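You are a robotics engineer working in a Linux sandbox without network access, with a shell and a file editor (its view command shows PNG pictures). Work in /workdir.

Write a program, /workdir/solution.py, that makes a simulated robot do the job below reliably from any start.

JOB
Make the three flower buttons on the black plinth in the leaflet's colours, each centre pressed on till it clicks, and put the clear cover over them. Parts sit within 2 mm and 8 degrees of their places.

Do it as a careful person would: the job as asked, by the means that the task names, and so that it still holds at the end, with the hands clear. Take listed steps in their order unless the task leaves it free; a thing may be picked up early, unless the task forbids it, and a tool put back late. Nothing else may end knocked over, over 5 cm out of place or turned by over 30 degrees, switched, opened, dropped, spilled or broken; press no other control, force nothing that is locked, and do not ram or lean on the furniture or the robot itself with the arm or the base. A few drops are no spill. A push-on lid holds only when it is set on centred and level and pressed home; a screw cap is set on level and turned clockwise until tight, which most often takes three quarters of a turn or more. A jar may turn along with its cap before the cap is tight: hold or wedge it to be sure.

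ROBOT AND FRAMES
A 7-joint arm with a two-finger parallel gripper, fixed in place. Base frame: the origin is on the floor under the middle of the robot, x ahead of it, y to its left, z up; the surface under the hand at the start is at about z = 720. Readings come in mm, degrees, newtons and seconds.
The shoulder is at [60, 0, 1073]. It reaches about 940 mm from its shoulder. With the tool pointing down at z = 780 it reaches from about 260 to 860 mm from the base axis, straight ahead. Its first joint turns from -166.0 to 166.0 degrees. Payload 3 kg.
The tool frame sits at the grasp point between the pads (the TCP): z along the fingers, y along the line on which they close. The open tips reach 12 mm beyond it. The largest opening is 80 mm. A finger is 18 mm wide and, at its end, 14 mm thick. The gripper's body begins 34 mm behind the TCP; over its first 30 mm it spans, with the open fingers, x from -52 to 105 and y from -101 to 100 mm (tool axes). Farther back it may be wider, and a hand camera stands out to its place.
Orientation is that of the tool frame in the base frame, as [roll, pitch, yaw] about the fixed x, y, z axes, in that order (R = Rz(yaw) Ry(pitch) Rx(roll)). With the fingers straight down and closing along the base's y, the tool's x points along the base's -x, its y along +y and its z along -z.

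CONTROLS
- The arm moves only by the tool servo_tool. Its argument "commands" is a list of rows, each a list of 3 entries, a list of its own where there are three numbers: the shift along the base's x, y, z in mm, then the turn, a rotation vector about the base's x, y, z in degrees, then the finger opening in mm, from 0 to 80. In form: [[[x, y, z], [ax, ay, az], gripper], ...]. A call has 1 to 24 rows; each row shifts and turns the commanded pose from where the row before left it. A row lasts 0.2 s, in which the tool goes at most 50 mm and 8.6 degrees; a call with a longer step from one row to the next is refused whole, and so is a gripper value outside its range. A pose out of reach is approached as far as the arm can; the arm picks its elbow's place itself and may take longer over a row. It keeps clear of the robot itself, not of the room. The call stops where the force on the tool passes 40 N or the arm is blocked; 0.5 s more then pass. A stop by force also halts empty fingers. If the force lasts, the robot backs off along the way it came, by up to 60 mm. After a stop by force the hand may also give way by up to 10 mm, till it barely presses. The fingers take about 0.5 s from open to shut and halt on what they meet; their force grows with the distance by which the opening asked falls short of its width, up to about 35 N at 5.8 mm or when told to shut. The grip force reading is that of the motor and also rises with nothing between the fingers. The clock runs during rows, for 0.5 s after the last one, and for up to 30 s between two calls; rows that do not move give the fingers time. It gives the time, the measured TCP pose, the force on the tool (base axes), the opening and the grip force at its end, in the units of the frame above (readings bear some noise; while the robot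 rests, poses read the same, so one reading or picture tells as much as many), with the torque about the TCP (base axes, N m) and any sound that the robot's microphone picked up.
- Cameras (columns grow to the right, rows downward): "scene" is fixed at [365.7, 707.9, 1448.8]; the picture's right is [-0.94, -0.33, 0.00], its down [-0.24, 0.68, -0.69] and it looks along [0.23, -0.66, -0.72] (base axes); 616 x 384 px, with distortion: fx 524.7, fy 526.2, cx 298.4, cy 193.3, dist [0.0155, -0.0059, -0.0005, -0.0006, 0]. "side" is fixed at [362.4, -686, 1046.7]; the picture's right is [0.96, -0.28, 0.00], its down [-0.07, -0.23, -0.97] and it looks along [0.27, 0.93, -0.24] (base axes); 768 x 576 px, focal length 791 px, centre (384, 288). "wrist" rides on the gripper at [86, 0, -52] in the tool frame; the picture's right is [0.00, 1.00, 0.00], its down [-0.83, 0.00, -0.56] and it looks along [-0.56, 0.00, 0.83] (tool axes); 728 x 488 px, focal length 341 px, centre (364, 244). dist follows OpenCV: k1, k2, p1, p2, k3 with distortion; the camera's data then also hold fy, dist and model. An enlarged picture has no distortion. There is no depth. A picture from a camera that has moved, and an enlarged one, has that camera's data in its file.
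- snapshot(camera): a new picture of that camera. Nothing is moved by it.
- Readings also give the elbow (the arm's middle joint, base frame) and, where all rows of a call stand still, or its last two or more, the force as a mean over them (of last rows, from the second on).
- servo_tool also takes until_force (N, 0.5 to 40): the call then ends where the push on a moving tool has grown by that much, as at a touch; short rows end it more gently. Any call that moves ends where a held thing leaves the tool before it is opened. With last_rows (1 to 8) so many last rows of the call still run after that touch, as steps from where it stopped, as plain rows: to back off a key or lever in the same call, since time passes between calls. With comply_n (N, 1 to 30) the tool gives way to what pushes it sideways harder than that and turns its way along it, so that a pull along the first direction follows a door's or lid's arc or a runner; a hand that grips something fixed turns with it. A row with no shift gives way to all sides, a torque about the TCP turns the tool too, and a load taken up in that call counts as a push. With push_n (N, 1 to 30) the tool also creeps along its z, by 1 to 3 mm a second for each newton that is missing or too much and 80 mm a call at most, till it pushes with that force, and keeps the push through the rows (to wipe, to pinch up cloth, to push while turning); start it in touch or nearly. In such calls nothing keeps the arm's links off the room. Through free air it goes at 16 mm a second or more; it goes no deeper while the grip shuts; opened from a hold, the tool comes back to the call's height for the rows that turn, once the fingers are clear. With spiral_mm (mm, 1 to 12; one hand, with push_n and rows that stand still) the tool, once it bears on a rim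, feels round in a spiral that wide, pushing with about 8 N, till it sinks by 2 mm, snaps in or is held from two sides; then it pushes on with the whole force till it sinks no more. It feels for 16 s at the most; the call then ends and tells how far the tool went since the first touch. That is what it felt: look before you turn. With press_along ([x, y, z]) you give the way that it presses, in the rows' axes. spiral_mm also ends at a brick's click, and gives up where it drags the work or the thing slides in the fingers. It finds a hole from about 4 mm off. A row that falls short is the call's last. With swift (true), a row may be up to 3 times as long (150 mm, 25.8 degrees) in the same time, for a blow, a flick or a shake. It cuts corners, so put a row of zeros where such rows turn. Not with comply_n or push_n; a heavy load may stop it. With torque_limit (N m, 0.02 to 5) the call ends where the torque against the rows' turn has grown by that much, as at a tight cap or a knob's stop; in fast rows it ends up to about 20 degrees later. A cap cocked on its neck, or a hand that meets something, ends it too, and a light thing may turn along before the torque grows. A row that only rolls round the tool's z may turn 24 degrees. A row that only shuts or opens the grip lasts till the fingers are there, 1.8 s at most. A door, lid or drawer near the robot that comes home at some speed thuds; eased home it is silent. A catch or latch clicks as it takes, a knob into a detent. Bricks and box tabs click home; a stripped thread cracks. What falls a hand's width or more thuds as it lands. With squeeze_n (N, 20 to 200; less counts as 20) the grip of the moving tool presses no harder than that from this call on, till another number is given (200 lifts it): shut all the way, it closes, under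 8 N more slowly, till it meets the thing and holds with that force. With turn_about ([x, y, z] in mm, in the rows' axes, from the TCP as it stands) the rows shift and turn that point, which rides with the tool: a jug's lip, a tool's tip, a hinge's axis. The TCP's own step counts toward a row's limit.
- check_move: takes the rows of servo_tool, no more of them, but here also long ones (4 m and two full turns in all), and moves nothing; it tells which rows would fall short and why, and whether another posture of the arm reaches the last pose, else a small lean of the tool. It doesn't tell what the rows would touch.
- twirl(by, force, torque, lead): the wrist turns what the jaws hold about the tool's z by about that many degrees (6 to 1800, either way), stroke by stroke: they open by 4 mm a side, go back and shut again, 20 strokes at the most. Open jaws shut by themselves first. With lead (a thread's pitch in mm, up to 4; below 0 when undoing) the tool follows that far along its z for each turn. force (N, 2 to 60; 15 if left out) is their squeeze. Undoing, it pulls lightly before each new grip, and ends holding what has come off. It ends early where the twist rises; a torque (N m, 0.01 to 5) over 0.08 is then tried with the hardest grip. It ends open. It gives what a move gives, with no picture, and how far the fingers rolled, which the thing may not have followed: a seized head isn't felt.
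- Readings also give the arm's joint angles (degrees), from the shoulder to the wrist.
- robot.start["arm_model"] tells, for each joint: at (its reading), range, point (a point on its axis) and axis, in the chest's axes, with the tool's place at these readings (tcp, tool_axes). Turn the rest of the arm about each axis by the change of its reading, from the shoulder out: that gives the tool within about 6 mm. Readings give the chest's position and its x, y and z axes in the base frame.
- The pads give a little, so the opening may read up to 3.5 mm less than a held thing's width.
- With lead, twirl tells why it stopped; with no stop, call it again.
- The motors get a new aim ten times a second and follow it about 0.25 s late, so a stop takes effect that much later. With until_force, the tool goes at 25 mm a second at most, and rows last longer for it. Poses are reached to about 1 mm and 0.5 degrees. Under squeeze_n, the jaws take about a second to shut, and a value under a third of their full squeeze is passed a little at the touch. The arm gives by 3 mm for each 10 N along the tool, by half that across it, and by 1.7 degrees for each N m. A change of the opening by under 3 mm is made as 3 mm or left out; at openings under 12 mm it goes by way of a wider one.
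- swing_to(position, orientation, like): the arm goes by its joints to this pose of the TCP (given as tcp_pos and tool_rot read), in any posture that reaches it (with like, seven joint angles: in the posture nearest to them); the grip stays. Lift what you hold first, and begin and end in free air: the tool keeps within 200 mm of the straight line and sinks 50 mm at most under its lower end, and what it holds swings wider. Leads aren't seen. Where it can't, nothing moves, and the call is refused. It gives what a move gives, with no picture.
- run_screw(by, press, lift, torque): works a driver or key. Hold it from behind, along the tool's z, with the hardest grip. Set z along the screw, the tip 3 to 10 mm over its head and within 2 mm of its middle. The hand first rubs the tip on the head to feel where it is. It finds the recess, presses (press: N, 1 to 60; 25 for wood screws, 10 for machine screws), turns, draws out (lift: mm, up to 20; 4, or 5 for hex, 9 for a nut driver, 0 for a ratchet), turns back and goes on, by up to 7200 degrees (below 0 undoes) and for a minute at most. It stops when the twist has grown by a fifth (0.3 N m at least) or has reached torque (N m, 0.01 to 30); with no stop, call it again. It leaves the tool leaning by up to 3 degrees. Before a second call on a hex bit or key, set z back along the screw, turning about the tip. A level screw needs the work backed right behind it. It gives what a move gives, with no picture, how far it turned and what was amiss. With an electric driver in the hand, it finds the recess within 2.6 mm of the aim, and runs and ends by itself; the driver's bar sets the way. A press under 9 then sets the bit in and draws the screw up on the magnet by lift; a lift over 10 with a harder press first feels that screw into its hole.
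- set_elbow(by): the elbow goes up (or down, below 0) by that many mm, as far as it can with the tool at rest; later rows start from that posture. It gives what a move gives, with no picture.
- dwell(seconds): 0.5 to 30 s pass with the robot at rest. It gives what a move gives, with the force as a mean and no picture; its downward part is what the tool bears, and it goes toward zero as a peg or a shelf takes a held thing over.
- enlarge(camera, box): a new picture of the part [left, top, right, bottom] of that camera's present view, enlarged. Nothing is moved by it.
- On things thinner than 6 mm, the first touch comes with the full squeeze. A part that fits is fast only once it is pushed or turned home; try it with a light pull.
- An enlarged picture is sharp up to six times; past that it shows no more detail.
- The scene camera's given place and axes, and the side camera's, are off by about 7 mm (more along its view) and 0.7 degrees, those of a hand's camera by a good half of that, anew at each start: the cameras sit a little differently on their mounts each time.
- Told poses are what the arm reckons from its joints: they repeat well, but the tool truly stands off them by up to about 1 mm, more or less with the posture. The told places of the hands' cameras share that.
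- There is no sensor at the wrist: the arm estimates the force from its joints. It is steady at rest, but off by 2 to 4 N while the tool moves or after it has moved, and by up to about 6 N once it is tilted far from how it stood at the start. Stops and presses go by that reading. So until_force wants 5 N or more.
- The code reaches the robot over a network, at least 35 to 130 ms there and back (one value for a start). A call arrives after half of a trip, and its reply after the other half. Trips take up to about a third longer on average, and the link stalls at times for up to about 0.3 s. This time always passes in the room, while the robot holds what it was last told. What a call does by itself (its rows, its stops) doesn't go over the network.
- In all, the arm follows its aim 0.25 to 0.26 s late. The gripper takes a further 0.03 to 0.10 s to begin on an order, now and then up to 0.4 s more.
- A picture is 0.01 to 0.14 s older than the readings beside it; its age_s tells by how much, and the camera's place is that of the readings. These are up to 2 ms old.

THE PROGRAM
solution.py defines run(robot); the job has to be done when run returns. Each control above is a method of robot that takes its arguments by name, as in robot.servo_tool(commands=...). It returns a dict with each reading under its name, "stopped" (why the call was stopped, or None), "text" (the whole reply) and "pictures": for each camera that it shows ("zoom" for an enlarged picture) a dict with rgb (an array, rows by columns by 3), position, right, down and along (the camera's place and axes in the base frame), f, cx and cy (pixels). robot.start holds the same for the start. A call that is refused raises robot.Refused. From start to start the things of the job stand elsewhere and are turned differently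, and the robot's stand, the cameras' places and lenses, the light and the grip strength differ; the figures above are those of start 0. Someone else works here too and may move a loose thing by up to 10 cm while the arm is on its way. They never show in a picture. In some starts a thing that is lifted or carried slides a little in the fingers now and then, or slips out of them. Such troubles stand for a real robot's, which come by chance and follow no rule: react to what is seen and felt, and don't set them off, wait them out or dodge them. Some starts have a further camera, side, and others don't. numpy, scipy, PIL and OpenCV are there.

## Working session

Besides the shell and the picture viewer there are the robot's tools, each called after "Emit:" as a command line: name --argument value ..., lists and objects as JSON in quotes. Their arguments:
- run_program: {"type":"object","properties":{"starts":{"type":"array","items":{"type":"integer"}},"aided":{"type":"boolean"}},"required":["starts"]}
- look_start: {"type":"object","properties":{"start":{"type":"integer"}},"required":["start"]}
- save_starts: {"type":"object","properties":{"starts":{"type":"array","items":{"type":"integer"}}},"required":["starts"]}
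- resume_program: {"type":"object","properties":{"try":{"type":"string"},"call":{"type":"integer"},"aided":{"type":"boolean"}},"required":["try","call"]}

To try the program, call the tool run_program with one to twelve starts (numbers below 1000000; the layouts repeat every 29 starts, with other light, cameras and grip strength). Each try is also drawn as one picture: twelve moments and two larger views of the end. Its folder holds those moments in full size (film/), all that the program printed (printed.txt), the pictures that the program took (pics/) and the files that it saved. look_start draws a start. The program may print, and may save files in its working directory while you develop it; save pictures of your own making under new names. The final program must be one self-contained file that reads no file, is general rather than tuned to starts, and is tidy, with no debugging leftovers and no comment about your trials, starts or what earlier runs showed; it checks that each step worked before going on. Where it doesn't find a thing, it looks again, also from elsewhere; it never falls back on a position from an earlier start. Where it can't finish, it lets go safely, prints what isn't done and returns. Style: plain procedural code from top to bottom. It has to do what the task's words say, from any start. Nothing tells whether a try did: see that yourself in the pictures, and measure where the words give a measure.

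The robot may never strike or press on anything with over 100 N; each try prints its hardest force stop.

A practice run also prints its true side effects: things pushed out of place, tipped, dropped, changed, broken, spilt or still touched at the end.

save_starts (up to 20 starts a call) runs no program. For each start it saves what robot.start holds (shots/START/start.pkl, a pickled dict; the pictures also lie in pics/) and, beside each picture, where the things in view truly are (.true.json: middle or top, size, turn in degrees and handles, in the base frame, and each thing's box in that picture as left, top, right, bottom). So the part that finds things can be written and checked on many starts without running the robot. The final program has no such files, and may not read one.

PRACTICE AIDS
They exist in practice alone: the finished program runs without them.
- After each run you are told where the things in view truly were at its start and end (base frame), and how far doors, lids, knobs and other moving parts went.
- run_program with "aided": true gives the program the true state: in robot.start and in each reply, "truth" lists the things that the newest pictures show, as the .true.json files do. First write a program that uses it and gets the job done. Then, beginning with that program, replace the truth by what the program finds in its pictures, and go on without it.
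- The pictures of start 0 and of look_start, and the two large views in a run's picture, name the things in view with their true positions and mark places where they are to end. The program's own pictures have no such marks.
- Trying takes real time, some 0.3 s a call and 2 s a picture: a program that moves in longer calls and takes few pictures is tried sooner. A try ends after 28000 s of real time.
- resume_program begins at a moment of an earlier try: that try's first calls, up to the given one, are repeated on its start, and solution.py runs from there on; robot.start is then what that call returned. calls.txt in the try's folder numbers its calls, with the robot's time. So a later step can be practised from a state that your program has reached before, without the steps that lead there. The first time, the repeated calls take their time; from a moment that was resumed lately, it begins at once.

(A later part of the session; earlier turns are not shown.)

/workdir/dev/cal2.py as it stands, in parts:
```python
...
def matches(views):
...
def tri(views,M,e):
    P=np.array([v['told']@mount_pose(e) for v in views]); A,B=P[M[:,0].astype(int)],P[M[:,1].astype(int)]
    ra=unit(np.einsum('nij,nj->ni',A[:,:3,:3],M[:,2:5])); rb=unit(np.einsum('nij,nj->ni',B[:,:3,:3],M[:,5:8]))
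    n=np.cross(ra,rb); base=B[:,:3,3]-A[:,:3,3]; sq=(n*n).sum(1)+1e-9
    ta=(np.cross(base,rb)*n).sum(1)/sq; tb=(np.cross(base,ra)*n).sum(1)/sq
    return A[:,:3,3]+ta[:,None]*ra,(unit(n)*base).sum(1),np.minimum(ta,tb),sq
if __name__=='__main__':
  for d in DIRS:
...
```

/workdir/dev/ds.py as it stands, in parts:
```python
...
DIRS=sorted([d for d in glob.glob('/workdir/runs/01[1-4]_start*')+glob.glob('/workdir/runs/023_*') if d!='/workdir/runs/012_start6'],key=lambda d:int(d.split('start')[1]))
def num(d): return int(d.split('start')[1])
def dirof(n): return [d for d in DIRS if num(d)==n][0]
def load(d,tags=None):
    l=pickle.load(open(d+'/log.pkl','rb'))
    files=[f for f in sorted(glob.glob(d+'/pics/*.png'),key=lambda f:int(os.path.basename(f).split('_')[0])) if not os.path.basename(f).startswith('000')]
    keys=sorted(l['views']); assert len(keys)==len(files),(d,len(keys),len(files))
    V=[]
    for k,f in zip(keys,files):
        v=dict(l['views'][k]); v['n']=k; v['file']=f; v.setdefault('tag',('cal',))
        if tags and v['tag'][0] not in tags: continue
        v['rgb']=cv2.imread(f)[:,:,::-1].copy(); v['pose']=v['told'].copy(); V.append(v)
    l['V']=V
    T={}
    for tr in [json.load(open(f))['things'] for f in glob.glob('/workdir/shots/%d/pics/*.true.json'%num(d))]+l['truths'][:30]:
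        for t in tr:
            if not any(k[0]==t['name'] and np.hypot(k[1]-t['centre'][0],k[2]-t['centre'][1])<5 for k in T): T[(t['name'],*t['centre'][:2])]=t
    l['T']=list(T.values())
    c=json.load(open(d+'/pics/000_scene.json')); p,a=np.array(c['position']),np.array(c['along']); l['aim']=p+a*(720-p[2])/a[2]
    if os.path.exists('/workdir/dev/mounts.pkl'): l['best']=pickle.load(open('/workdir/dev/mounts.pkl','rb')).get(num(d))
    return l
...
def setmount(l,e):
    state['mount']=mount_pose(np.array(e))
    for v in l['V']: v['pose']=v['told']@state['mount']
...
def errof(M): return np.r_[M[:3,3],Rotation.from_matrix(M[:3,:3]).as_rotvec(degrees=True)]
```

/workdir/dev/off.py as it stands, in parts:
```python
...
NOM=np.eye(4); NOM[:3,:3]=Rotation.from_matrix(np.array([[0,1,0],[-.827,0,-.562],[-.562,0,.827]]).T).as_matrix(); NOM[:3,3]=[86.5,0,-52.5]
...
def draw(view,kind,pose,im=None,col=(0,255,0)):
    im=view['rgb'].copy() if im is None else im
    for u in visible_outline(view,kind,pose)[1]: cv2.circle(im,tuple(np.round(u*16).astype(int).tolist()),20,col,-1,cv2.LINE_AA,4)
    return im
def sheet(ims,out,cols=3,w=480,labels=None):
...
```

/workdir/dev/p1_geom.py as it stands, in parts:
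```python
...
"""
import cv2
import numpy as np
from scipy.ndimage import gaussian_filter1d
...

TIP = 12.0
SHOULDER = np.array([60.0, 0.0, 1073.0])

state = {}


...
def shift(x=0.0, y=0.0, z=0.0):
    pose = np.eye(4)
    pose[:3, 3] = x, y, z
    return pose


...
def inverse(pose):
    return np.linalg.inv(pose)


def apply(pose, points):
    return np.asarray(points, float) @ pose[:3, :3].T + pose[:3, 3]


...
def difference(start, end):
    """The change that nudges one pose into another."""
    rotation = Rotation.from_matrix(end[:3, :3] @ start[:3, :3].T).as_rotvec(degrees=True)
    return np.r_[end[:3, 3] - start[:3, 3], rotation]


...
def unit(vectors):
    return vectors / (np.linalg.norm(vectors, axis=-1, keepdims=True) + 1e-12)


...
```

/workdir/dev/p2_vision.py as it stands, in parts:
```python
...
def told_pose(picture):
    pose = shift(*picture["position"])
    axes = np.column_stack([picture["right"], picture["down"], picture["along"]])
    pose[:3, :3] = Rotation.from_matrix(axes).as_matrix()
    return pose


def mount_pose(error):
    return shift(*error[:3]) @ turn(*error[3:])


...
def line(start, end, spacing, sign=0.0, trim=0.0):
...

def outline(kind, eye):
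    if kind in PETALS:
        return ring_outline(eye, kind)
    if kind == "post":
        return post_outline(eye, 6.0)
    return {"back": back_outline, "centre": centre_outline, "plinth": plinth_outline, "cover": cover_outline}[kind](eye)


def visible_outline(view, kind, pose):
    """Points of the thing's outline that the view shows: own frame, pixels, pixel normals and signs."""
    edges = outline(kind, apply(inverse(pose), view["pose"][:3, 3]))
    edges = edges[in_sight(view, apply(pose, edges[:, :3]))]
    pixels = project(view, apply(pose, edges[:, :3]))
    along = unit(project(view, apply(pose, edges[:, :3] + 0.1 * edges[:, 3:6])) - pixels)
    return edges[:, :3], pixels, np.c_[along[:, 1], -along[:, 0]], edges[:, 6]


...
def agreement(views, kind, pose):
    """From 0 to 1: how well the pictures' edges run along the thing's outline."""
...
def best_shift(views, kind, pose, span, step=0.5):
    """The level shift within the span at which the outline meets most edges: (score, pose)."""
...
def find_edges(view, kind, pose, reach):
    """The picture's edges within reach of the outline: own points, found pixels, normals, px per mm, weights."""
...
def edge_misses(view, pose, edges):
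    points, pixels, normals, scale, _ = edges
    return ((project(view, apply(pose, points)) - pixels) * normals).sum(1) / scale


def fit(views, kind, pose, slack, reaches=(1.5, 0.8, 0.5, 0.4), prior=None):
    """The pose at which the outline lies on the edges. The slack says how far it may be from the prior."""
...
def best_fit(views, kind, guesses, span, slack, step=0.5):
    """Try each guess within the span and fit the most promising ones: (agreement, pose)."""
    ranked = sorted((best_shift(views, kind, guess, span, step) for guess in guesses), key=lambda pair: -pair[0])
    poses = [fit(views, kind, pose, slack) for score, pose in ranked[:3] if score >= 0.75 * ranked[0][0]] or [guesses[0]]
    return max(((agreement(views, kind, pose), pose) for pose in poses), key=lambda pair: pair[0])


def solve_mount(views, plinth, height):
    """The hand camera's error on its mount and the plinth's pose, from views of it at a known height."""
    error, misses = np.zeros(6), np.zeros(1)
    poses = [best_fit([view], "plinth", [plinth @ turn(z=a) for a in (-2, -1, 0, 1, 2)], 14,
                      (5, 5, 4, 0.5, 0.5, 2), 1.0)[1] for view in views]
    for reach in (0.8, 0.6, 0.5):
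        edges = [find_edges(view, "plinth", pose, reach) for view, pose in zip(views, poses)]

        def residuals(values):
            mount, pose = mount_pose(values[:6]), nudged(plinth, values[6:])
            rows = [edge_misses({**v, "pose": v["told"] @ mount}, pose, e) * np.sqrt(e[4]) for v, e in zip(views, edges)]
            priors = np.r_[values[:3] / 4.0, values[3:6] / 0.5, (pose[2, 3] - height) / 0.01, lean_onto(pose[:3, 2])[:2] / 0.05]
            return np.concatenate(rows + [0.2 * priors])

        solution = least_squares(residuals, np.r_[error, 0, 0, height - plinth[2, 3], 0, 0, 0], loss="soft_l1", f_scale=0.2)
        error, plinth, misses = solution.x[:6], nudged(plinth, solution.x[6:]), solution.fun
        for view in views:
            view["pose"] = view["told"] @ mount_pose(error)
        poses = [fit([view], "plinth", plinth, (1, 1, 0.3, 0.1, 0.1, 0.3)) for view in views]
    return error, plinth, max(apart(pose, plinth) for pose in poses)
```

View /workdir/dev/m.png

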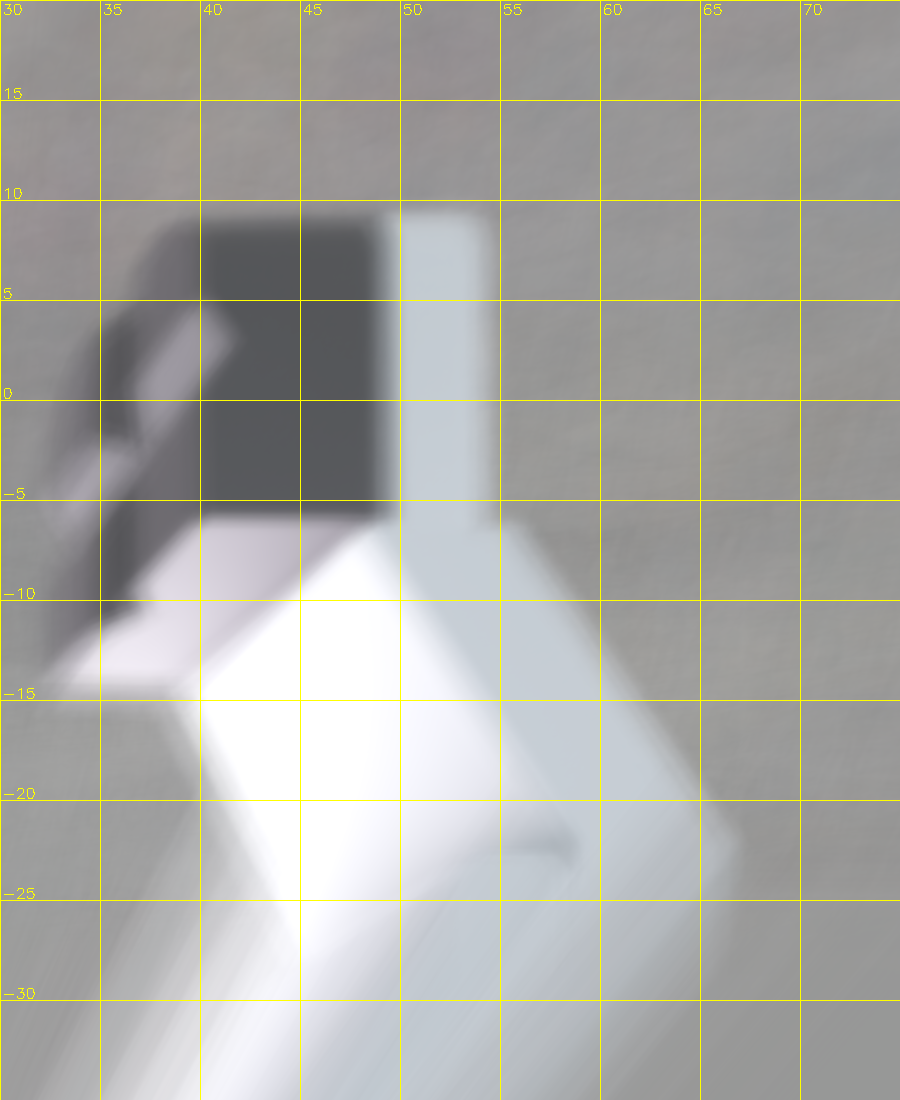

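```bash
cd /workdir/dev; cat > f3.py <<'E'
exec(open('/workdir/dev/cal2.py').read().split("if __name__")[0])
SEG=[((9,40,-6),(9,48,-6)),((9,40,9),(9,54,9)),((9,49.3,-6),(9,49.3,9)),((9,54.3,-6),(9,54.3,9)),((-9,40,-6),(-9,47.5,-6)),
     ((9,40,-6),(2.5,40,-6)),((-2.5,40,-6),(-9,40,-6)),((9,56,-6),(9,67,-22)),((9,48,-6),(9,58.5,-22))]
def fo(eye):
    one=np.vstack([line(a,b,0.8,trim=1.0) for a,b in SEG]); return np.vstack([one,one*[1,-1,1,1,-1,1,1]])
ID=np.concatenate([np.full(len(line(a,b,0.8,trim=1.0)),i) for i,(a,b) in enumerate(SEG)]*2)
_o=outline
def outline(kind,eye): return fo(eye) if kind=='fingers' else _o(kind,eye)
def in_sight(view,points,margin=0): return np.ones(len(points),bool)
R={}; res=[]
for d in DIRS:
    l=load(d,('survey',)); V=l['V']; t0=time.time(); M=matches(V)
    p,miss,t,sq=tri(V,M,np.zeros(6)); ok=(abs(miss)<12)&(t>150)&(t<800)&(sq>0.02); M=M[ok]
    e=least_squares(lambda e:np.r_[tri(V,M,e)[1],0.5*e[:3]/4,0.5*e[3:]/0.5],np.zeros(6),loss='cauchy',f_scale=0.7).x
    e[:3]=0
    for it in range(2):
        W=[{**v,'pose':inverse(v['tool'])@v['told']@mount_pose(e)} for v in V]
        if it==0: sc,P=best_fit(W,'fingers',[shift(z=z) for z in np.arange(-10,10.1,1.0)],12,(9,9,9,.01,.01,.01),1.0)
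        else: P=fit(W,'fingers',np.eye(4),(9,9,9,.01,.01,.01),(0.6,0.4))
        e[:3]-=P[:3,3]@(inverse(V[0]['tool'])@V[0]['told'])[:3,:3]
        if it==0: e[3:]=least_squares(lambda r:np.r_[tri(V,M,np.r_[e[:3],r])[1],0.5*r/0.5],e[3:],loss='cauchy',f_scale=0.7).x
    E=[find_edges(w,'fingers',P,0.5) for w in W]; m=np.array([edge_misses(w,P,x) for w,x in zip(W,E)]); h=len(ID)//2
    res.append([np.median(np.r_[m[:,:h][:,ID[:h]==i].ravel(),-m[:,h:][:,ID[:h]==i].ravel()]) for i in range(len(SEG))])
    R[num(d)]=e
    print(num(d),'%.2f'%sc,e,'| diff',errof(l['mount'])-e,'%.1fs'%(time.time()-t0))
print(np.mean(res,0),np.std(res,0))
pickle.dump(R,open('mounts.pkl','wb'))
E
python3 f3.py
```

```text
0 0.88 [-3.06  1.12  0.92  0.21 -0.33  0.33] | diff [ 0.16 -0.44 -0.2  -0.03 -0.05  0.13] 2.6s
1 0.84 [-4.2  -4.18 -0.39 -0.34 -0.22 -0.18] | diff [ 0.43  0.14  0.29  0.02 -0.03 -0.07] 2.6s
2 0.81 [ 2.16 -1.29  6.59 -0.22 -0.07 -0.1 ] | diff [ 0.39  1.17  0.78  0.06 -0.04  0.05] 2.7s
3 0.89 [-3.3   0.85 -6.52 -0.24  0.25  0.25] | diff [ 0.48  4.39  3.61  1.39 -0.11 -0.33] 2.8s
4 0.83 [-3.45  2.02 -2.22  0.18 -0.37  0.34] | diff [ 1.01  0.1   0.21  0.07 -0.16 -0.07] 2.5s
5 0.87 [-3.76  2.22 -0.33  0.15  0.25  0.11] | diff [ 0.86 -0.23  0.11 -0.06 -0.22  0.17] 2.5s
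6 0.78 [-1.75  0.55 -0.69  0.28 -0.35  0.13] | diff [-0.1  -0.34  0.3  -0.07 -0.02 -0.02] 2.7s
7 0.84 [ 2.82 -0.59  5.15 -0.23  0.16  0.14] | diff [-28.11  10.34   5.01   3.59   6.95   7.77] 2.5s
8 0.90 [ 1.75  3.17  2.28  0.   -0.59  0.37] | diff [ 0.13  0.11  0.68  0.01 -0.11  0.06] 2.5s
9 0.87 [-0.97  1.14  2.72  0.01 -0.19 -0.41] | diff [-0.36  0.32  0.57 -0.01 -0.07  0.11] 2.4s
10 0.90 [  0.06   2.88 -12.96   0.26  -0.42  -0.14] | diff [-6.66  0.61 11.32  1.09  2.56 -0.28] 2.4s
11 0.81 [ 0.6   5.71 -2.5   0.01 -0.33 -0.02] | diff [-0.55  0.25  0.77 -0.1   0.04 -0.07] 2.6s
12 0.88 [ 3.16  1.27 -6.14  0.62  0.06  0.34] | diff [-0.79 -0.21  0.78 -0.27  0.2  -0.06] 2.4s
13 0.83 [ 0.58  0.9  -8.75 -0.01  0.12  0.33] | diff [ 1.71  4.24  3.86  1.19 -0.42 -0.19] 2.5s
14 0.88 [-2.12  2.21  6.48  0.38  0.19  0.06] | diff [-0.74 -0.53  0.55 -0.28 -0.01  0.06] 2.6s
15 0.90 [-2.4   2.65 -2.53  0.09 -0.06  0.42] | diff [  2.47 -17.     8.58  -1.51   1.4    0.52] 2.5s
16 0.82 [-3.51  0.1  -1.23  0.22 -0.39  0.58] | diff [-1.61  0.17 -0.01  0.06  0.41 -0.03] 2.5s
17 0.84 [ 1.44 -0.57 -1.71  0.04  0.03  0.02] | diff [ 0.47  1.12  0.53  0.3  -0.01 -0.18] 2.4s
18 0.81 [-0.88 -5.05  0.   -0.45 -0.04  0.01] | diff [ 0.49 -0.19  0.27 -0.01 -0.02 -0.05] 2.3s
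19 0.87 [ -4.17  -4.18 -13.74   0.09   0.09   0.26] | diff [ 5.74  3.97  5.65  1.41 -2.14  1.11] 2.5s
20 0.78 [-1.39 -2.23  6.64  0.11 -0.13 -0.15] | diff [ 0.4   0.1   0.43 -0.12  0.03  0.04] 2.5s
21 0.85 [ 0.08  5.11  3.39  0.05  0.01 -0.2 ] | diff [ 0.38 -0.18  0.24 -0.03 -0.04  0.08] 2.5s
22 0.73 [ 1.12 -1.61  5.47  0.2  -0.09 -0.11] | diff [-0.19  0.69  0.58  0.03  0.   -0.05] 2.4s
23 0.79 [ 5.51 -4.33  1.62  0.19 -0.08 -0.61] | diff [-0.21 -0.36  0.67 -0.22 -0.01 -0.06] 2.4s
24 0.51 [ -4.68   3.6  -10.    -0.4    0.38   0.09] | diff [1.62 2.59 8.58 2.39 0.69 0.88] 2.6s
25 0.87 [-0.6  -1.12 -0.45 -0.01 -0.27  0.02] | diff [ 1.04 -0.08  0.62  0.   -0.19  0.13] 2.4s
26 0.86 [-1.84 -4.05 -4.39  0.02  0.27 -0.22] | diff [-0.34 -0.69  0.3  -0.07  0.03 -0.07] 2.6s
27 0.27 [ 7.42 -7.9   5.86  0.01 -0.22 -0.02] | diff [-5.66  4.38 -0.52  0.55  1.22  1.8 ] 2.3s
28 0.85 [-1.72  1.77  3.67  0.21  0.3   0.34] | diff [-0.19 -0.48  0.1   0.04 -0.03 -0.03] 2.2s
325 0.75 [ 2.44  2.01 10.67 -0.1   0.66  0.57] | diff [ 0.36 -0.05 -0.22 -0.04 -0.14  0.05] 2.3s
[-0.1   0.01  0.11  0.16 -0.02  0.08  0.07  0.29  0.01] [0.11 0.09 0.08 0.09 0.06 0.06 0.07 0.09 0.07]
```

```bash
cd /workdir/dev; cp -r /workdir/dev /workdir/dev_old1 2>/dev/null
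python3 - <<'E'
import re
s=open('p2_vision.py').read()
s=s[:s.index('def solve_mount')]
s=s.replace('''def outline(kind, eye):
''','''def fingers_outline(eye):
    """Edges of the fully open fingers, in the tool frame."""
    one = np.vstack([line(start, end, 0.8, trim=1.0) for start, end in FINGER_EDGES])
    return np.vstack([one, one * [1, -1, 1, 1, -1, 1, 1]])


def outline(kind, eye):
''')
s=s.replace('''"plinth": plinth_outline, "cover": cover_outline}[kind](eye)''','''"plinth": plinth_outline, "cover": cover_outline,
            "fingers": fingers_outline}[kind](eye)''')
s=s.replace('''    edges = edges[in_sight(view, apply(pose, edges[:, :3]))]
''','''    if kind != "fingers":
        edges = edges[in_sight(view, apply(pose, edges[:, :3]))]
''')
s+='''# ---------------------------------------------------------------- how the hand camera sits on its mount

def matched_rays(views):
    """Features that two views share: rows of both views' numbers and both rays in the cameras' axes."""
    sift = cv2.SIFT_create(contrastThreshold=0.012, enable_precise_upscale=True)
    found = [sift.detectAndCompute(cv2.cvtColor(view["rgb"], cv2.COLOR_RGB2GRAY), None) for view in views]
    rays = [[(*((spot.pt - view["middle"]) / view["f"]), 1.0) for spot in spots] for view, (spots, _) in zip(views, found)]
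    rows = []
    for a, b in combinations([index for index in range(len(views)) if len(rays[index]) > 1], 2):
        for best, second in cv2.BFMatcher().knnMatch(found[a][1], found[b][1], k=2):
            if best.distance < 0.8 * second.distance:
                rows.append((a, b, *rays[a][best.queryIdx], *rays[b][best.trainIdx]))
    return np.reshape(rows, (-1, 8))


def triangulate(views, matches, mount):
    """Per match: the point, by how much its two rays miss each other, and whether they cross well."""
    poses = np.array([view["told"] @ mount for view in views])
    a, b = poses[matches[:, 0].astype(int)], poses[matches[:, 1].astype(int)]
    ray_a, ray_b = (unit(np.einsum("nij,nj->ni", p[:, :3, :3], r)) for p, r in ((a, matches[:, 2:5]), (b, matches[:, 5:])))
    normal, base = np.cross(ray_a, ray_b), b[:, :3, 3] - a[:, :3, 3]
    square = (normal ** 2).sum(1) + 1e-9
    far_a, far_b = ((np.cross(base, ray) * normal).sum(1) / square for ray in (ray_b, ray_a))
    sound = (np.minimum(far_a, far_b) > 150.0) & (np.minimum(far_a, far_b) < 800.0) & (square > 0.02)
    return a[:, :3, 3] + far_a[:, None] * ray_a, (unit(normal) * base).sum(1), sound


def solve_mount(views, matches):
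    """The camera's error on its mount, and how sure it is: the turn from shared features, the shift from the fingers."""
    _, misses, sound = triangulate(views, matches, np.eye(4))
    matches = matches[sound & (abs(misses) < 15.0)]
    place, spread, error = np.zeros(3), 4.0, np.zeros(6)
    own = [{**view, "pose": np.eye(4)} for view in views]
    for span in (15.0, 2.0):
        def residuals(values):
            return np.r_[triangulate(views, matches, mount_pose(values))[1], 0.5 * (values[:3] - place) / spread, values[3:]]

        error = least_squares(residuals, error, loss="cauchy", f_scale=0.7).x
        tool = inverse(state["camera"] @ mount_pose(np.r_[place, error[3:]]))
        guesses = [shift(z=z) @ tool for z in np.arange(-1.6, 1.61, 0.08) * span]
        score, tool = best_fit(own, "fingers", guesses, span, (9, 9, 9, 0.01, 0.01, 0.01), 1.0)
        place, spread = inverse(tool @ state["camera"])[:3, 3], 0.1
    return mount_pose(np.r_[place, error[3:]]), score


'''
open('p2_vision.py','w').write(s)
s=open('p1_geom.py').read()
s=s.replace('import cv2\n','from itertools import combinations\n\nimport cv2\n')
s=s.replace('''TIP = 12.0
''','''TIP = 12.0
FINGER_EDGES = (((9, 40, -6.1), (9, 48, -6.1)), ((9, 40, 9), (9, 54, 9)), ((9, 49.4, -6), (9, 49.4, 9)),
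                ((9, 54.4, -6), (9, 54.4, 9)), ((-9, 40, -6), (-9, 47.5, -6)), ((9, 40, -6), (2.5, 40, -6)),
                ((-2.5, 40, -6), (-9, 40, -6)), ((9, 56.3, -6), (9, 67.3, -22)), ((9, 48, -6), (9, 58.5, -22)))
''')
open('p1_geom.py','w').write(s)
E
cat > f4.py <<'E'
exec(open('/workdir/dev/ds.py').read())
R={};D=[]
for d in DIRS:
    l=load(d,('survey',)); V=l['V']; t0=time.time()
    state['camera']=inverse(V[0]['tool'])@V[0]['told']
    M,sc=solve_mount(V,matched_rays(V)); e=errof(M); R[num(d)]=e; df=errof(l['mount'])-e
    if abs(df).max()<2: D.append(df)
    print(num(d),'%.2f'%sc,e,'| diff',df,'%.1fs'%(time.time()-t0))
print(np.mean(D,0),np.std(D,0))
pickle.dump(R,open('mounts.pkl','wb'))
E
python3 f4.py
```

```text
0 0.85 [-2.81  1.2   0.6   0.21 -0.32  0.32] | diff [-0.09 -0.52  0.12 -0.03 -0.06  0.14] 4.7s
1 0.83 [-3.7  -3.94 -0.06 -0.34 -0.23 -0.21] | diff [-0.07 -0.09 -0.04  0.02 -0.02 -0.05] 4.3s
2 0.83 [ 1.94 -1.04  6.8  -0.22 -0.08 -0.15] | diff [ 0.62  0.91  0.57  0.06 -0.03  0.1 ] 4.5s
3 0.87 [-3.59  1.08 -6.51 -0.25  0.27  0.26] | diff [ 0.77  4.16  3.61  1.4  -0.13 -0.33] 4.8s
4 0.83 [-3.12  2.21 -2.05  0.18 -0.38  0.33] | diff [ 0.69 -0.1   0.05  0.06 -0.16 -0.06] 4.7s
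5 0.86 [-3.63  2.48 -0.48  0.14  0.26  0.1 ] | diff [ 0.73 -0.49  0.27 -0.05 -0.22  0.18] 4.5s
6 0.79 [-1.75  0.51 -0.7   0.29 -0.34  0.13] | diff [-0.1  -0.3   0.31 -0.08 -0.03 -0.02] 4.4s
7 0.81 [ 2.77 -0.63  5.2  -0.24  0.16  0.13] | diff [-28.06  10.38   4.95   3.6    6.95   7.78] 4.6s
8 0.90 [ 1.65  2.92  2.31 -0.01 -0.59  0.38] | diff [ 0.23  0.35  0.65  0.02 -0.11  0.05] 4.6s
9 0.86 [-1.02  0.84  2.71 -0.   -0.18 -0.42] | diff [-0.31  0.61  0.59 -0.   -0.09  0.12] 4.7s
10 0.88 [  0.07   2.91 -12.81   0.22  -0.39  -0.16] | diff [-6.67  0.58 11.17  1.13  2.54 -0.26] 4.9s
11 0.80 [-0.1   5.84 -2.46  0.08 -0.33 -0.06] | diff [ 0.15  0.12  0.73 -0.17  0.03 -0.03] 5.0s
12 0.84 [ 3.17  1.16 -6.29  0.61  0.06  0.35] | diff [-0.8  -0.1   0.94 -0.26  0.2  -0.06] 4.7s
13 0.83 [ 0.33  0.85 -8.76 -0.05  0.12  0.29] | diff [ 1.95  4.28  3.87  1.24 -0.42 -0.16] 4.9s
14 0.87 [-2.25  2.18  6.29  0.38  0.18  0.07] | diff [-0.61 -0.49  0.74 -0.28  0.    0.05] 4.8s
15 0.87 [-2.4   2.7  -2.49  0.1  -0.07  0.43] | diff [  2.46 -17.05   8.54  -1.52   1.41   0.51] 4.5s
16 0.82 [-3.54  0.01 -1.46  0.21 -0.34  0.66] | diff [-1.57  0.27  0.23  0.07  0.36 -0.12] 4.9s
17 0.82 [ 1.3  -0.21 -1.47  0.04  0.01 -0.04] | diff [ 0.61  0.76  0.3   0.3   0.01 -0.13] 4.8s
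18 0.79 [-0.43 -4.78  0.27 -0.46 -0.04  0.  ] | diff [ 0.04 -0.47 -0.   -0.   -0.02 -0.04] 4.6s
19 0.87 [ -3.8   -4.23 -13.69   0.06   0.06   0.27] | diff [ 5.38  4.02  5.59  1.44 -2.12  1.11] 4.9s
20 0.75 [-1.66 -1.96  6.73  0.1  -0.15 -0.14] | diff [ 0.66 -0.17  0.35 -0.12  0.04  0.03] 4.7s
21 0.82 [ 0.33  5.36  3.31  0.03  0.01 -0.21] | diff [ 0.13 -0.43  0.32 -0.01 -0.04  0.09] 5.2s
22 0.78 [ 0.96 -1.64  5.32  0.22 -0.08 -0.11] | diff [-0.03  0.72  0.73  0.   -0.01 -0.04] 5.0s
23 0.76 [ 5.44 -4.24  1.58  0.18 -0.1  -0.6 ] | diff [-0.14 -0.45  0.71 -0.21  0.01 -0.07] 4.9s
24 0.88 [ -2.01   2.33 -14.89  -0.56   0.3   -0.08] | diff [-1.05  3.86 13.46  2.55  0.77  1.05] 5.3s
25 0.85 [-0.65 -1.13 -0.71  0.01 -0.27  0.03] | diff [ 1.09 -0.07  0.88 -0.01 -0.19  0.12] 5.0s
26 0.85 [-1.6  -3.95 -4.64  0.01  0.25 -0.26] | diff [-0.58 -0.79  0.54 -0.07  0.05 -0.03] 5.4s
27 0.54 [ 2.12 -4.7  13.66  0.22 -0.04  0.1 ] | diff [-0.36  1.18 -8.32  0.34  1.05  1.68] 5.5s
28 0.85 [-1.43  1.66  3.75  0.24  0.31  0.31] | diff [-0.48 -0.38  0.02  0.01 -0.03 -0.  ] 5.8s
325 0.76 [ 2.48  2.27 10.35 -0.12  0.67  0.57] | diff [ 0.32 -0.32  0.11 -0.02 -0.15  0.05] 5.9s
[ 0.02 -0.06  0.41 -0.03 -0.02  0.01] [0.59 0.47 0.3  0.12 0.12 0.08]
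```

```bash
cd /workdir/dev; cat > f5.py <<'E'
exec(open('/workdir/dev/ds.py').read())
ims=[];labs=[]
ID=np.concatenate([np.full(len(line(a,b,0.8,trim=1.0)),i) for i,(a,b) in enumerate(FINGER_EDGES)]*2); h=len(ID)//2
for n in (27,11,1,0):
    l=load(dirof(n),('survey',)); setmount(l,l['best']); V=l['V']
    W=[{**v,'pose':inverse(v['tool'])@v['pose']} for v in V]
    P=np.eye(4)
    for k in range(3):
        P=fit(W,'fingers',P,(9,9,9,.01,.01,.01),(1.0,1.0,0.8)); print(n,P[:3,3])
    E=[find_edges(w,'fingers',P,0.8) for w in W]; m=np.array([edge_misses(w,P,x) for w,x in zip(W,E)])
    print(np.array([np.median(m[:,:h][:,ID[:h]==i]) for i in range(9)]),np.array([-np.median(m[:,h:][:,ID[:h]==i]) for i in range(9)]))
    w=dict(W[4]); w['rgb']=cv2.resize(w['rgb'],None,fx=3,fy=3,interpolation=cv2.INTER_CUBIC); w['f']*=3; w['middle']=(w['middle']+.5)*3-.5
    ims.append(draw(w,'fingers',P)[950:1400,300:1900]); labs.append(n)
sheet(ims[:2],'m.png',1,1600,labs)
E
python3 f5.py
```

```text
27 [ 0.1  -0.09  0.02]
27 [ 0.1  -0.09  0.03]
27 [ 0.1  -0.09  0.03]
[ 0.12 -0.13  0.05 -0.01  0.04  0.   -0.25  0.32  0.19] [ 0.05 -0.2  -0.01 -0.01 -0.19 -0.12 -0.19  0.17  0.08]
11 [-0.4  -0.52  0.26]
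11 [-0.31 -0.6   0.18]
11 [-0.19 -0.68  0.12]
[-0.17  0.13  0.1   0.18  0.12  0.08  0.09  0.36 -0.14] [-0.11  0.14  0.04  0.09 -0.03  0.01  0.02  0.36 -0.  ]
1 [-0.35  0.59  0.2 ]
1 [-0.34  0.61  0.21]
1 [-0.33  0.61  0.21]
[-0.16 -0.09  0.02  0.03  0.    0.01  0.03  0.58  0.15] [-0.04 -0.1   0.05  0.23  0.06  0.01  0.01  0.59  0.11]
0 [ 0.11  0.22 -0.29]
0 [ 0.11  0.23 -0.29]
0 [ 0.11  0.23 -0.29]
[-0.14  0.05  0.02  0.01 -0.03  0.02 -0.02  0.56  0.04] [-0.17  0.03  0.02  0.1  -0.04  0.08  0.06  0.57  0.05]
```

View /workdir/dev/m.png

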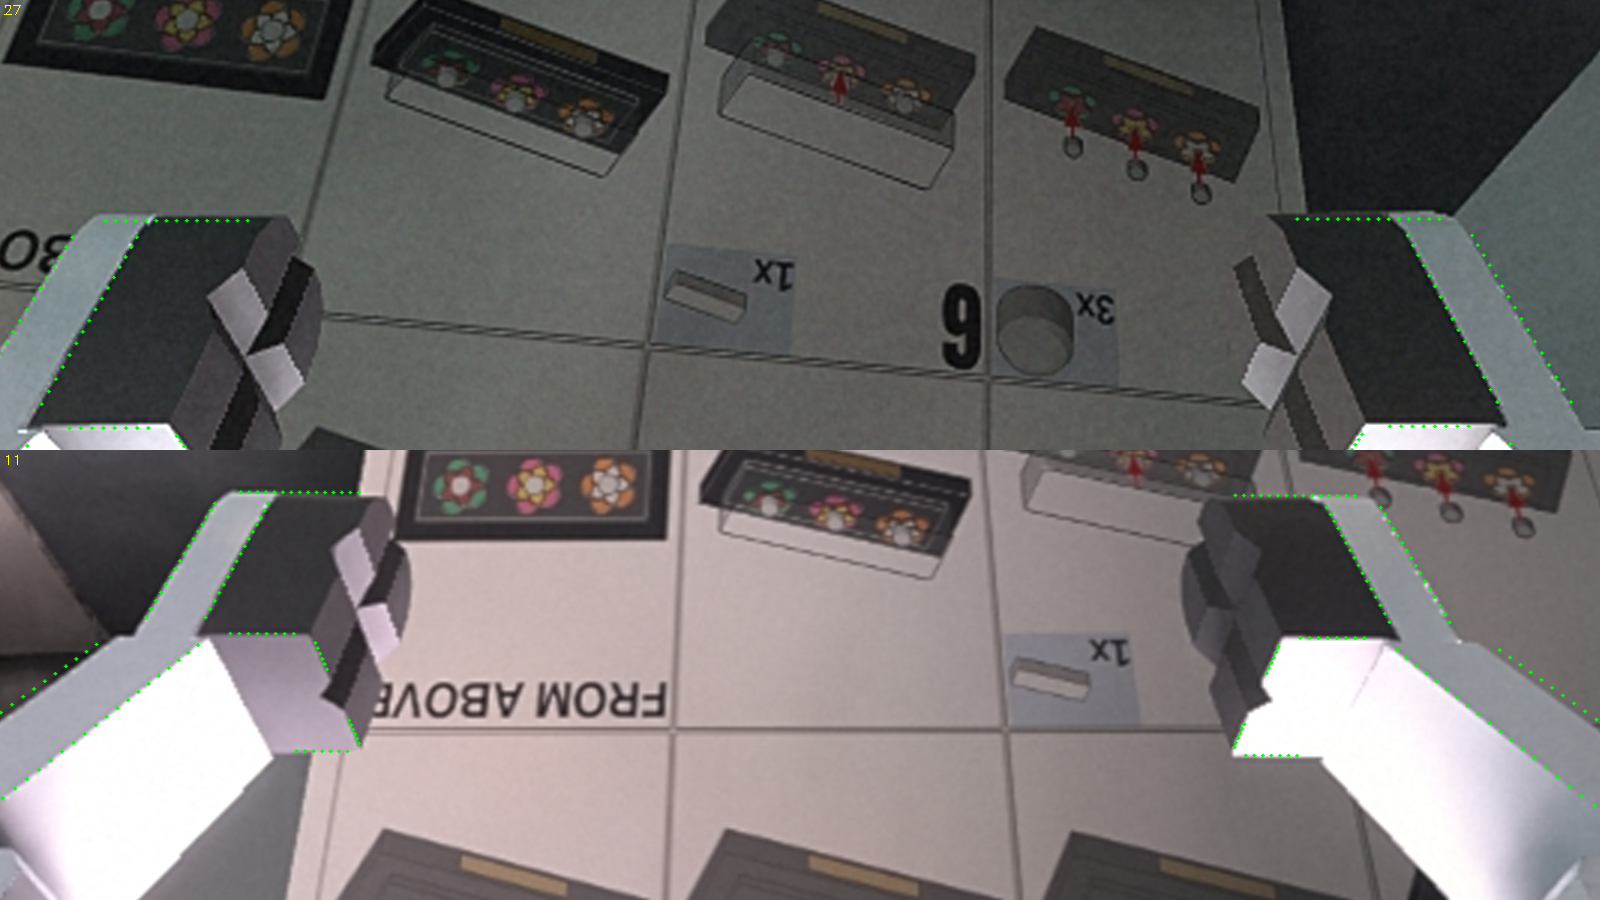

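```bash
cd /workdir/dev; python3 - <<'E'
s=open('p1_geom.py').read()
a=s.index('FINGER_EDGES'); b=s.index('SHOULDER')
s=s[:a]+'''FINGER_EDGES = (((9, 40, -5.9), (9, 48, -5.9)), ((9, 40, 9), (9, 54, 9)), ((9, 49.2, -6), (9, 49.2, 9)),
                ((9, 54.15, -6), (9, 54.15, 9)), ((-9, 40, -6), (-9, 47.5, -6)), ((9, 39.9, -6), (2.5, 39.9, -6)),
                ((-2.5, 39.9, -6), (-9, 39.9, -6)), ((9, 55.6, -6), (9, 66.6, -22)), ((9, 48, -6), (9, 58.5, -22)))
'''+s[b:]
open('p1_geom.py','w').write(s)
E
cat > f6.py <<'E'
exec(open('/workdir/dev/ds.py').read())
l=load(dirof(27),('survey',)); V=l['V']; state['camera']=inverse(V[0]['tool'])@V[0]['told']
own=[{**v,'pose':np.eye(4)} for v in V]
tool=inverse(state['camera']@mount_pose(np.r_[0,0,0,l['best'][3:]]))
for z in np.arange(-24,0,1.2):
    s,p=best_shift(own,'fingers',shift(z=z)@tool,15,1.0); q=fit(own,'fingers',p,(9,9,9,.01,.01,.01)); print('%.1f %.2f'%(z,s),inverse(p@state['camera'])[:3,3],inverse(q@state['camera'])[:3,3],'%.2f'%agreement(own,'fingers',q))
E
python3 f6.py
```

```text
-24.0 0.21 [ 8.98  0.93 24.01] [ 8.82  0.86 24.51] 0.12
-22.8 0.24 [ 7.98 -0.07 22.81] [ 8.08 -0.46 22.81] 0.18
-21.6 0.27 [ 6.98 -1.07 21.6 ] [ 7.   -1.2  21.25] 0.23
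-20.4 0.28 [ 6.99 -1.06 20.4 ] [ 6.76 -1.33 20.84] 0.24
-19.2 0.31 [ 3.99 -2.07 19.2 ] [ 4.51 -2.81 17.48] 0.38
-18.0 0.33 [-1.01 -2.07 17.99] [-0.36 -2.75 17.39] 0.38
-16.8 0.35 [-0.01 -3.06 16.79] [-0.35 -2.74 17.37] 0.38
-15.6 0.47 [ 1.99 -4.06 15.59] [ 2.11 -4.64 14.09] 0.56
-14.4 0.53 [ 2.   -4.05 14.39] [ 2.11 -4.64 14.08] 0.56
-13.2 0.52 [ 2.   -5.05 13.18] [ 2.11 -4.64 14.09] 0.56
-12.0 0.50 [ 2.   -5.04 11.98] [ 2.11 -4.64 14.09] 0.56
-10.8 0.39 [ 2.   -5.04 10.78] [ 2.27 -4.87 12.21] 0.30
-9.6 0.33 [ 4.   -6.03  9.58] [ 4.72 -6.16  9.95] 0.31
-8.4 0.32 [ 5.01 -7.02  8.38] [ 5.4  -6.65  8.71] 0.25
-7.2 0.30 [ 5.01 -7.02  7.18] [ 5.13 -6.96  7.92] 0.19
-6.0 0.31 [ 7.01 -8.01  5.98] [ 7.01 -7.75  6.15] 0.25
-4.8 0.31 [ 7.01 -8.01  4.78] [ 7.5  -8.07  5.36] 0.26
-3.6 0.27 [ 10.01 -10.     3.57] [ 9.89 -9.79  3.64] 0.21
-2.4 0.29 [10.02 -9.99  2.37] [ 9.59 -9.93  2.72] 0.23
-1.2 0.27 [ 10.02 -10.99   1.17] [ 10.32 -10.78   2.01] 0.21
```

```bash
cd /workdir/dev; cat > f7.py <<'E'
exec(open('/workdir/dev/ds.py').read())
for d in DIRS:
    l=pickle.load(open(d+'/log.pkl','rb')); print(num(d),[v['opening'] for v in l['views'].values() if v.get('tag')==('survey',)],end=' ')
l=load(dirof(27),('survey','tile')); setmount(l,l['best']); V=l['V']
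ims=[draw(v,'fingers',v['tool']) for v in (V[2],V[4],V[22],V[24])]
sheet(ims,'m.png',2,728)
E
python3 f7.py; head -12 ../runs/014_start27/log.txt | cut -c1-220
```

```text
0 [80.0, 80.0, 80.0, 80.0, 80.0, 80.0] 1 [80.0, 80.0, 80.0, 80.0, 80.0, 80.0] 2 [80.1, 80.1, 80.1, 80.1, 80.1, 80.1] 3 [80.1, 80.1, 80.1, 80.1, 80.1, 80.1] 4 [80.2, 80.2, 80.2, 80.2, 80.2, 80.2] 5 [80.1, 80.1, 80.1, 80.1, 80.1, 80.1] 6 [80.0, 80.0, 80.0, 80.0, 80.0, 80.0] 7 [79.9, 79.9, 79.9, 79.9, 79.9, 79.9] 8 [80.1, 80.1, 80.1, 80.1, 80.1, 80.1] 9 [79.9, 79.9, 79.9, 79.9, 79.9, 79.9] 10 [79.9, 79.9, 79.9, 79.9, 79.9, 79.9] 11 [80.1, 80.1, 80.1, 80.1, 80.1, 80.1] 12 [80.0, 80.0, 80.0, 80.0, 80.0, 80.0] 13 [80.0, 80.0, 80.0, 80.0, 80.0, 80.0] 14 [80.0, 80.0, 80.0, 80.0, 80.0, 80.0] 15 [80.0, 80.0, 80.0, 80.0, 80.0, 80.0] 16 [80.0, 80.0, 80.0, 80.0, 80.0, 80.0] 17 [80.0, 80.0, 80.0, 80.0, 80.0, 80.0] 18 [80.0, 80.0, 80.0, 80.0, 80.0, 80.0] 19 [80.0, 80.0, 80.0, 80.0, 80.0, 80.0] 20 [80.0, 80.0, 80.0, 80.0, 80.0, 80.0] 21 [79.9, 79.9, 79.9, 79.9, 79.9, 79.9] 22 [80.0, 80.0, 80.0, 80.0, 80.0, 80.0] 23 [80.0, 80.0, 80.0, 80.0, 80.0, 80.0] 24 [80.0, 80.0, 80.0, 80.0, 80.0, 80.0] 25 [80.1, 80.1, 80.1, 80.1, 80.1, 80.1] 26 [79.9, 79.9, 79.9, 79.9, 79.9, 79.9] 27 [79.9, 79.9, 79.9, 79.9, 79.9, 79.9] 28 [80.0, 80.0, 80.0, 80.0, 80.0, 80.0] 325 [80.1, 80.1, 80.1, 80.1, 80.1, 80.1] [1 2s]    servo 6  g80 [458.6, -103.2, 990.0] [180.0, 0.1, 167.4] F [0.9, 1.2, -1.0] o 79.9 mean force: [1.12, 1.07, -0.9]
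[7 5s]    servo 9  g80 [463.9, 76.3, 989.7] [-179.8, -0.2, -170.8] F [0.4, -1.3, 0.0] o 79.9 mean force: [0.43, -0.78, 0.1]
[13 8s]    servo 9  g80 [392.2, 258.1, 990.3] [179.9, 0.0, -146.4] F [0.9, -1.8, -0.3] o 79.9 mean force: [1.13, -1.16, -0.2]
[19 11s]    servo 10  g80 [601.9, 337.5, 960.4] [-180.0, -0.1, -150.8] F [1.4, -1.1, -0.7] o 79.9 mean force: [1.82, -0.75, -0.35]
[25 14s]    servo 10  g80 [681.2, 112.2, 959.6] [179.9, -0.1, -170.4] F [0.1, 0.2, 0.5] o 79.9 mean force: [0.97, -0.25, 0.27]
[31 17s]    servo 10  g80 [678.5, -127.6, 960.7] [-180.0, 0.2, 169.0] F [1.4, -0.6, -0.7] o 79.9 mean force: [1.33, -0.86, -0.27]
[37 21s]    servo 10  g80 [601.2, 72.3, 861.6] [-179.8, 0.0, -178.5] F [1.0, -0.9, -0.6] o 79.9 mean force: [1.0, -0.44, -0.62]
[39 23s]    servo 7  g80 [604.2, -37.6, 862.3] [179.8, 0.1, -178.3] F [0.9, -0.3, 0.5] o 79.9 mean force: [1.05, -0.66, 0.43]
[41 26s]    servo 14  g80 [558.2, 15.9, 807.1] [-180.0, 0.0, 106.8] F [1.2, 1.0, 0.1] o 79.9 mean force: [1.14, 0.93, -0.1]
[43 30s]    servo 13  g80 [558.1, 16.8, 807.0] [179.9, 0.1, -178.4] F [1.6, 0.1, -0.2] o 79.9 mean force: [1.63, -0.05, -0.19]
[45 33s]    servo 14  g80 [558.1, 15.2, 807.1] [-179.7, -0.3, -98.3] F [1.8, 0.7, -0.6] o 79.9 mean force: [1.63, 0.2, -0.52]
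[47 36s]    servo 13  g80 [558.5, 16.3, 856.7] [179.7, 0.0, -28.4] F [0.1, 0.9, -0.5] o 79.9 mean force: [0.19, 0.92, -0.53]
```

View /workdir/dev/m.png

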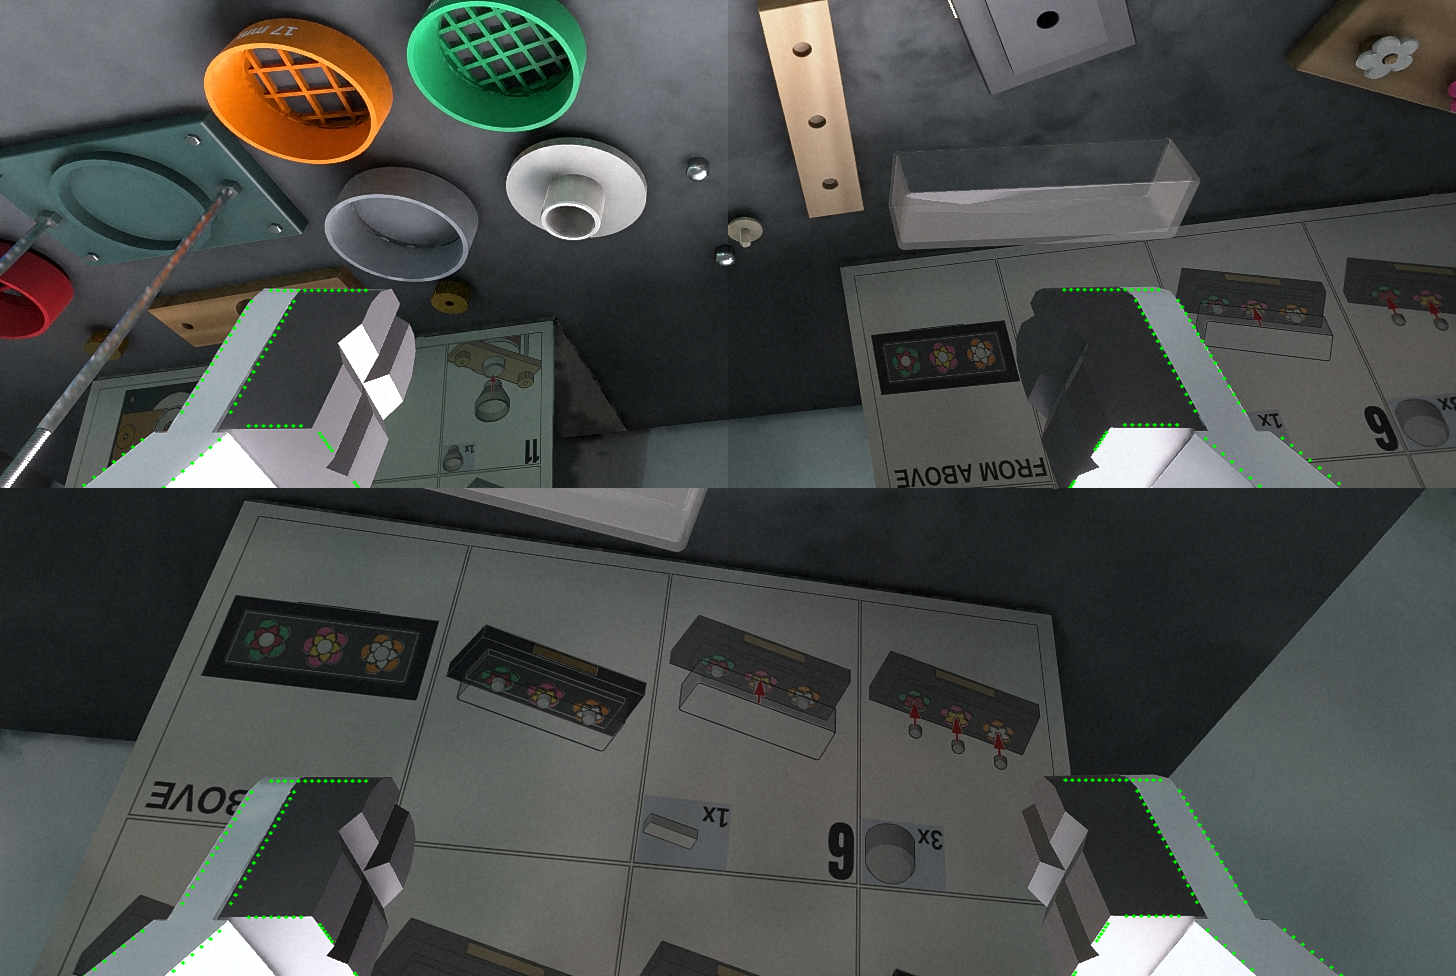

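```bash
cd /workdir/dev; cat > f8.py <<'E'
exec(open('/workdir/dev/ds.py').read())
C=[]
for f in glob.glob('/workdir/shots/*/start.pkl'):
    s=pickle.load(open(f,'rb')); tool=shift(*s['tcp_pos']); tool[:3,:3]=Rotation.from_euler('xyz',s['tool_rot'],degrees=True).as_matrix()
    C.append(errof(inverse(NOM)@inverse(tool)@told_pose(s['pictures']['wrist'])))
np.set_printoptions(precision=3)
print(np.mean(C,0),np.std(C,0)); M=NOM@mount_pose(np.mean(C,0)); print(M, s['pictures']['wrist']['position'],s['pictures']['wrist']['right'],s['tcp_pos'],s['tool_rot'])
C=[]
for d in DIRS:
    l=pickle.load(open(d+'/log.pkl','rb'))
    for v in l['views'].values(): C.append(errof(inverse(M)@inverse(v['tool'])@v['told']))
print(np.mean(C,0),np.std(C,0),np.abs(C).max(0))
# drift between pictures at one pose
C=[]
for d in DIRS:
    l=pickle.load(open(d+'/log.pkl','rb')); K=sorted(l['views']); 
    for i in range(6): C.append([difference(l['views'][K[5*i]]['told'],l['views'][K[5*i+j]]['told']) for j in range(1,5)])
print(np.std(C,0))
E
python3 f8.py; cat ../runs/014_start27/calls.txt | head -5 | cut -c1-200
```

```text
[ 0.125 -0.032  0.401 -0.026  0.004  0.005] [0.469 0.407 1.574 0.061 0.062 0.052]
[[ -0.     -0.827  -0.562  86.301]
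 [  1.     -0.      0.      0.125]
 [ -0.     -0.562   0.827 -52.15 ]
 [  0.      0.      0.      1.   ]] [ 354.3 -201.7 1044.1] [-0.     1.    -0.001] [440.8, -202.2, 991.1] [-180.0, -0.1, -179.9]
[-0.058 -0.008 -0.04  -0.004 -0.005 -0.006] [0.487 0.422 1.211 0.061 0.061 0.056] [1.196 2.162 5.218 0.189 0.213 0.166]
[[0.027 0.039 0.032 0.002 0.002 0.003]
 [0.034 0.051 0.042 0.003 0.003 0.004]
 [0.038 0.053 0.045 0.004 0.004 0.005]
 [0.04  0.062 0.047 0.004 0.004 0.005]]
1 1.8 s servo_tool
2 1.9 s snapshot
3 2.0 s enlarge
4 2.1 s enlarge
5 2.1 s enlarge
```

```bash
cd /workdir/dev; cat > f8.py <<'E'
exec(open('/workdir/dev/ds.py').read())
np.set_printoptions(precision=3)
S=[];A=[]
for d in DIRS:
    l=pickle.load(open(d+'/log.pkl','rb'))
    C=np.array([errof(inverse(NOM)@inverse(v['tool'])@v['told']) for v in l['views'].values() if v.get('tag',('c',))[0]!='tile'])
    S.append(C.std(0)); A.append(C.mean(0))
    if num(d)<6: print(num(d),C.mean(0),C.std(0))
print(np.mean(S,0)); print(np.mean(A,0),np.std(A,0))
import pickle
R=pickle.load(open('mounts.pkl','rb')); E=np.array([R[num(d)] for d in DIRS]); print([np.corrcoef(E[:,i],np.array(A)[:,i])[0,1] for i in range(6)])
E
python3 f8.py; grep -n "tcp_pos" ../runs/003_start0/printed.txt | head -3
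```

```text
0 [ 0.    -0.252 -0.18  -0.017  0.031  0.006] [0.275 0.274 0.211 0.033 0.034 0.034]
1 [ 0.392 -0.095 -0.049  0.004 -0.013 -0.075] [0.293 0.311 0.223 0.049 0.033 0.038]
2 [ 0.286  0.443  0.223 -0.073 -0.105 -0.025] [0.372 0.266 0.233 0.107 0.057 0.045]
3 [ 0.09   0.43   0.317 -0.025 -0.064  0.034] [0.389 0.224 0.18  0.043 0.037 0.026]
4 [ 0.474 -0.071 -0.263  0.011  0.034  0.047] [0.317 0.451 0.286 0.06  0.039 0.03 ]
5 [ 0.387 -0.115 -0.147 -0.02   0.003 -0.016] [0.267 0.343 0.261 0.033 0.025 0.034]
[0.343 0.301 0.222 0.045 0.041 0.035]
[ 0.066 -0.022  0.379 -0.026 -0.004 -0.002] [0.338 0.322 1.216 0.036 0.042 0.044]
[np.float64(-0.28919657823202327), np.float64(-0.294678056078402), np.float64(-0.6804847032955866), np.float64(-0.39862271101437374), np.float64(-0.05045240030138483), np.float64(-0.10383727219492153)]
2:tcp_pos: [639.9, 130.3, 1000.1]
13:dict_keys(['stopped', 'text', 't', 'tcp_pos', 'tool_rot', 'ft_force', 'moment', 'opening', 'finger_force', 'joint angles', 'elbow', "joints allow a turn about the tool's z of", 'chest position', 'chest axes', 'pictures']) dict_keys([])
```

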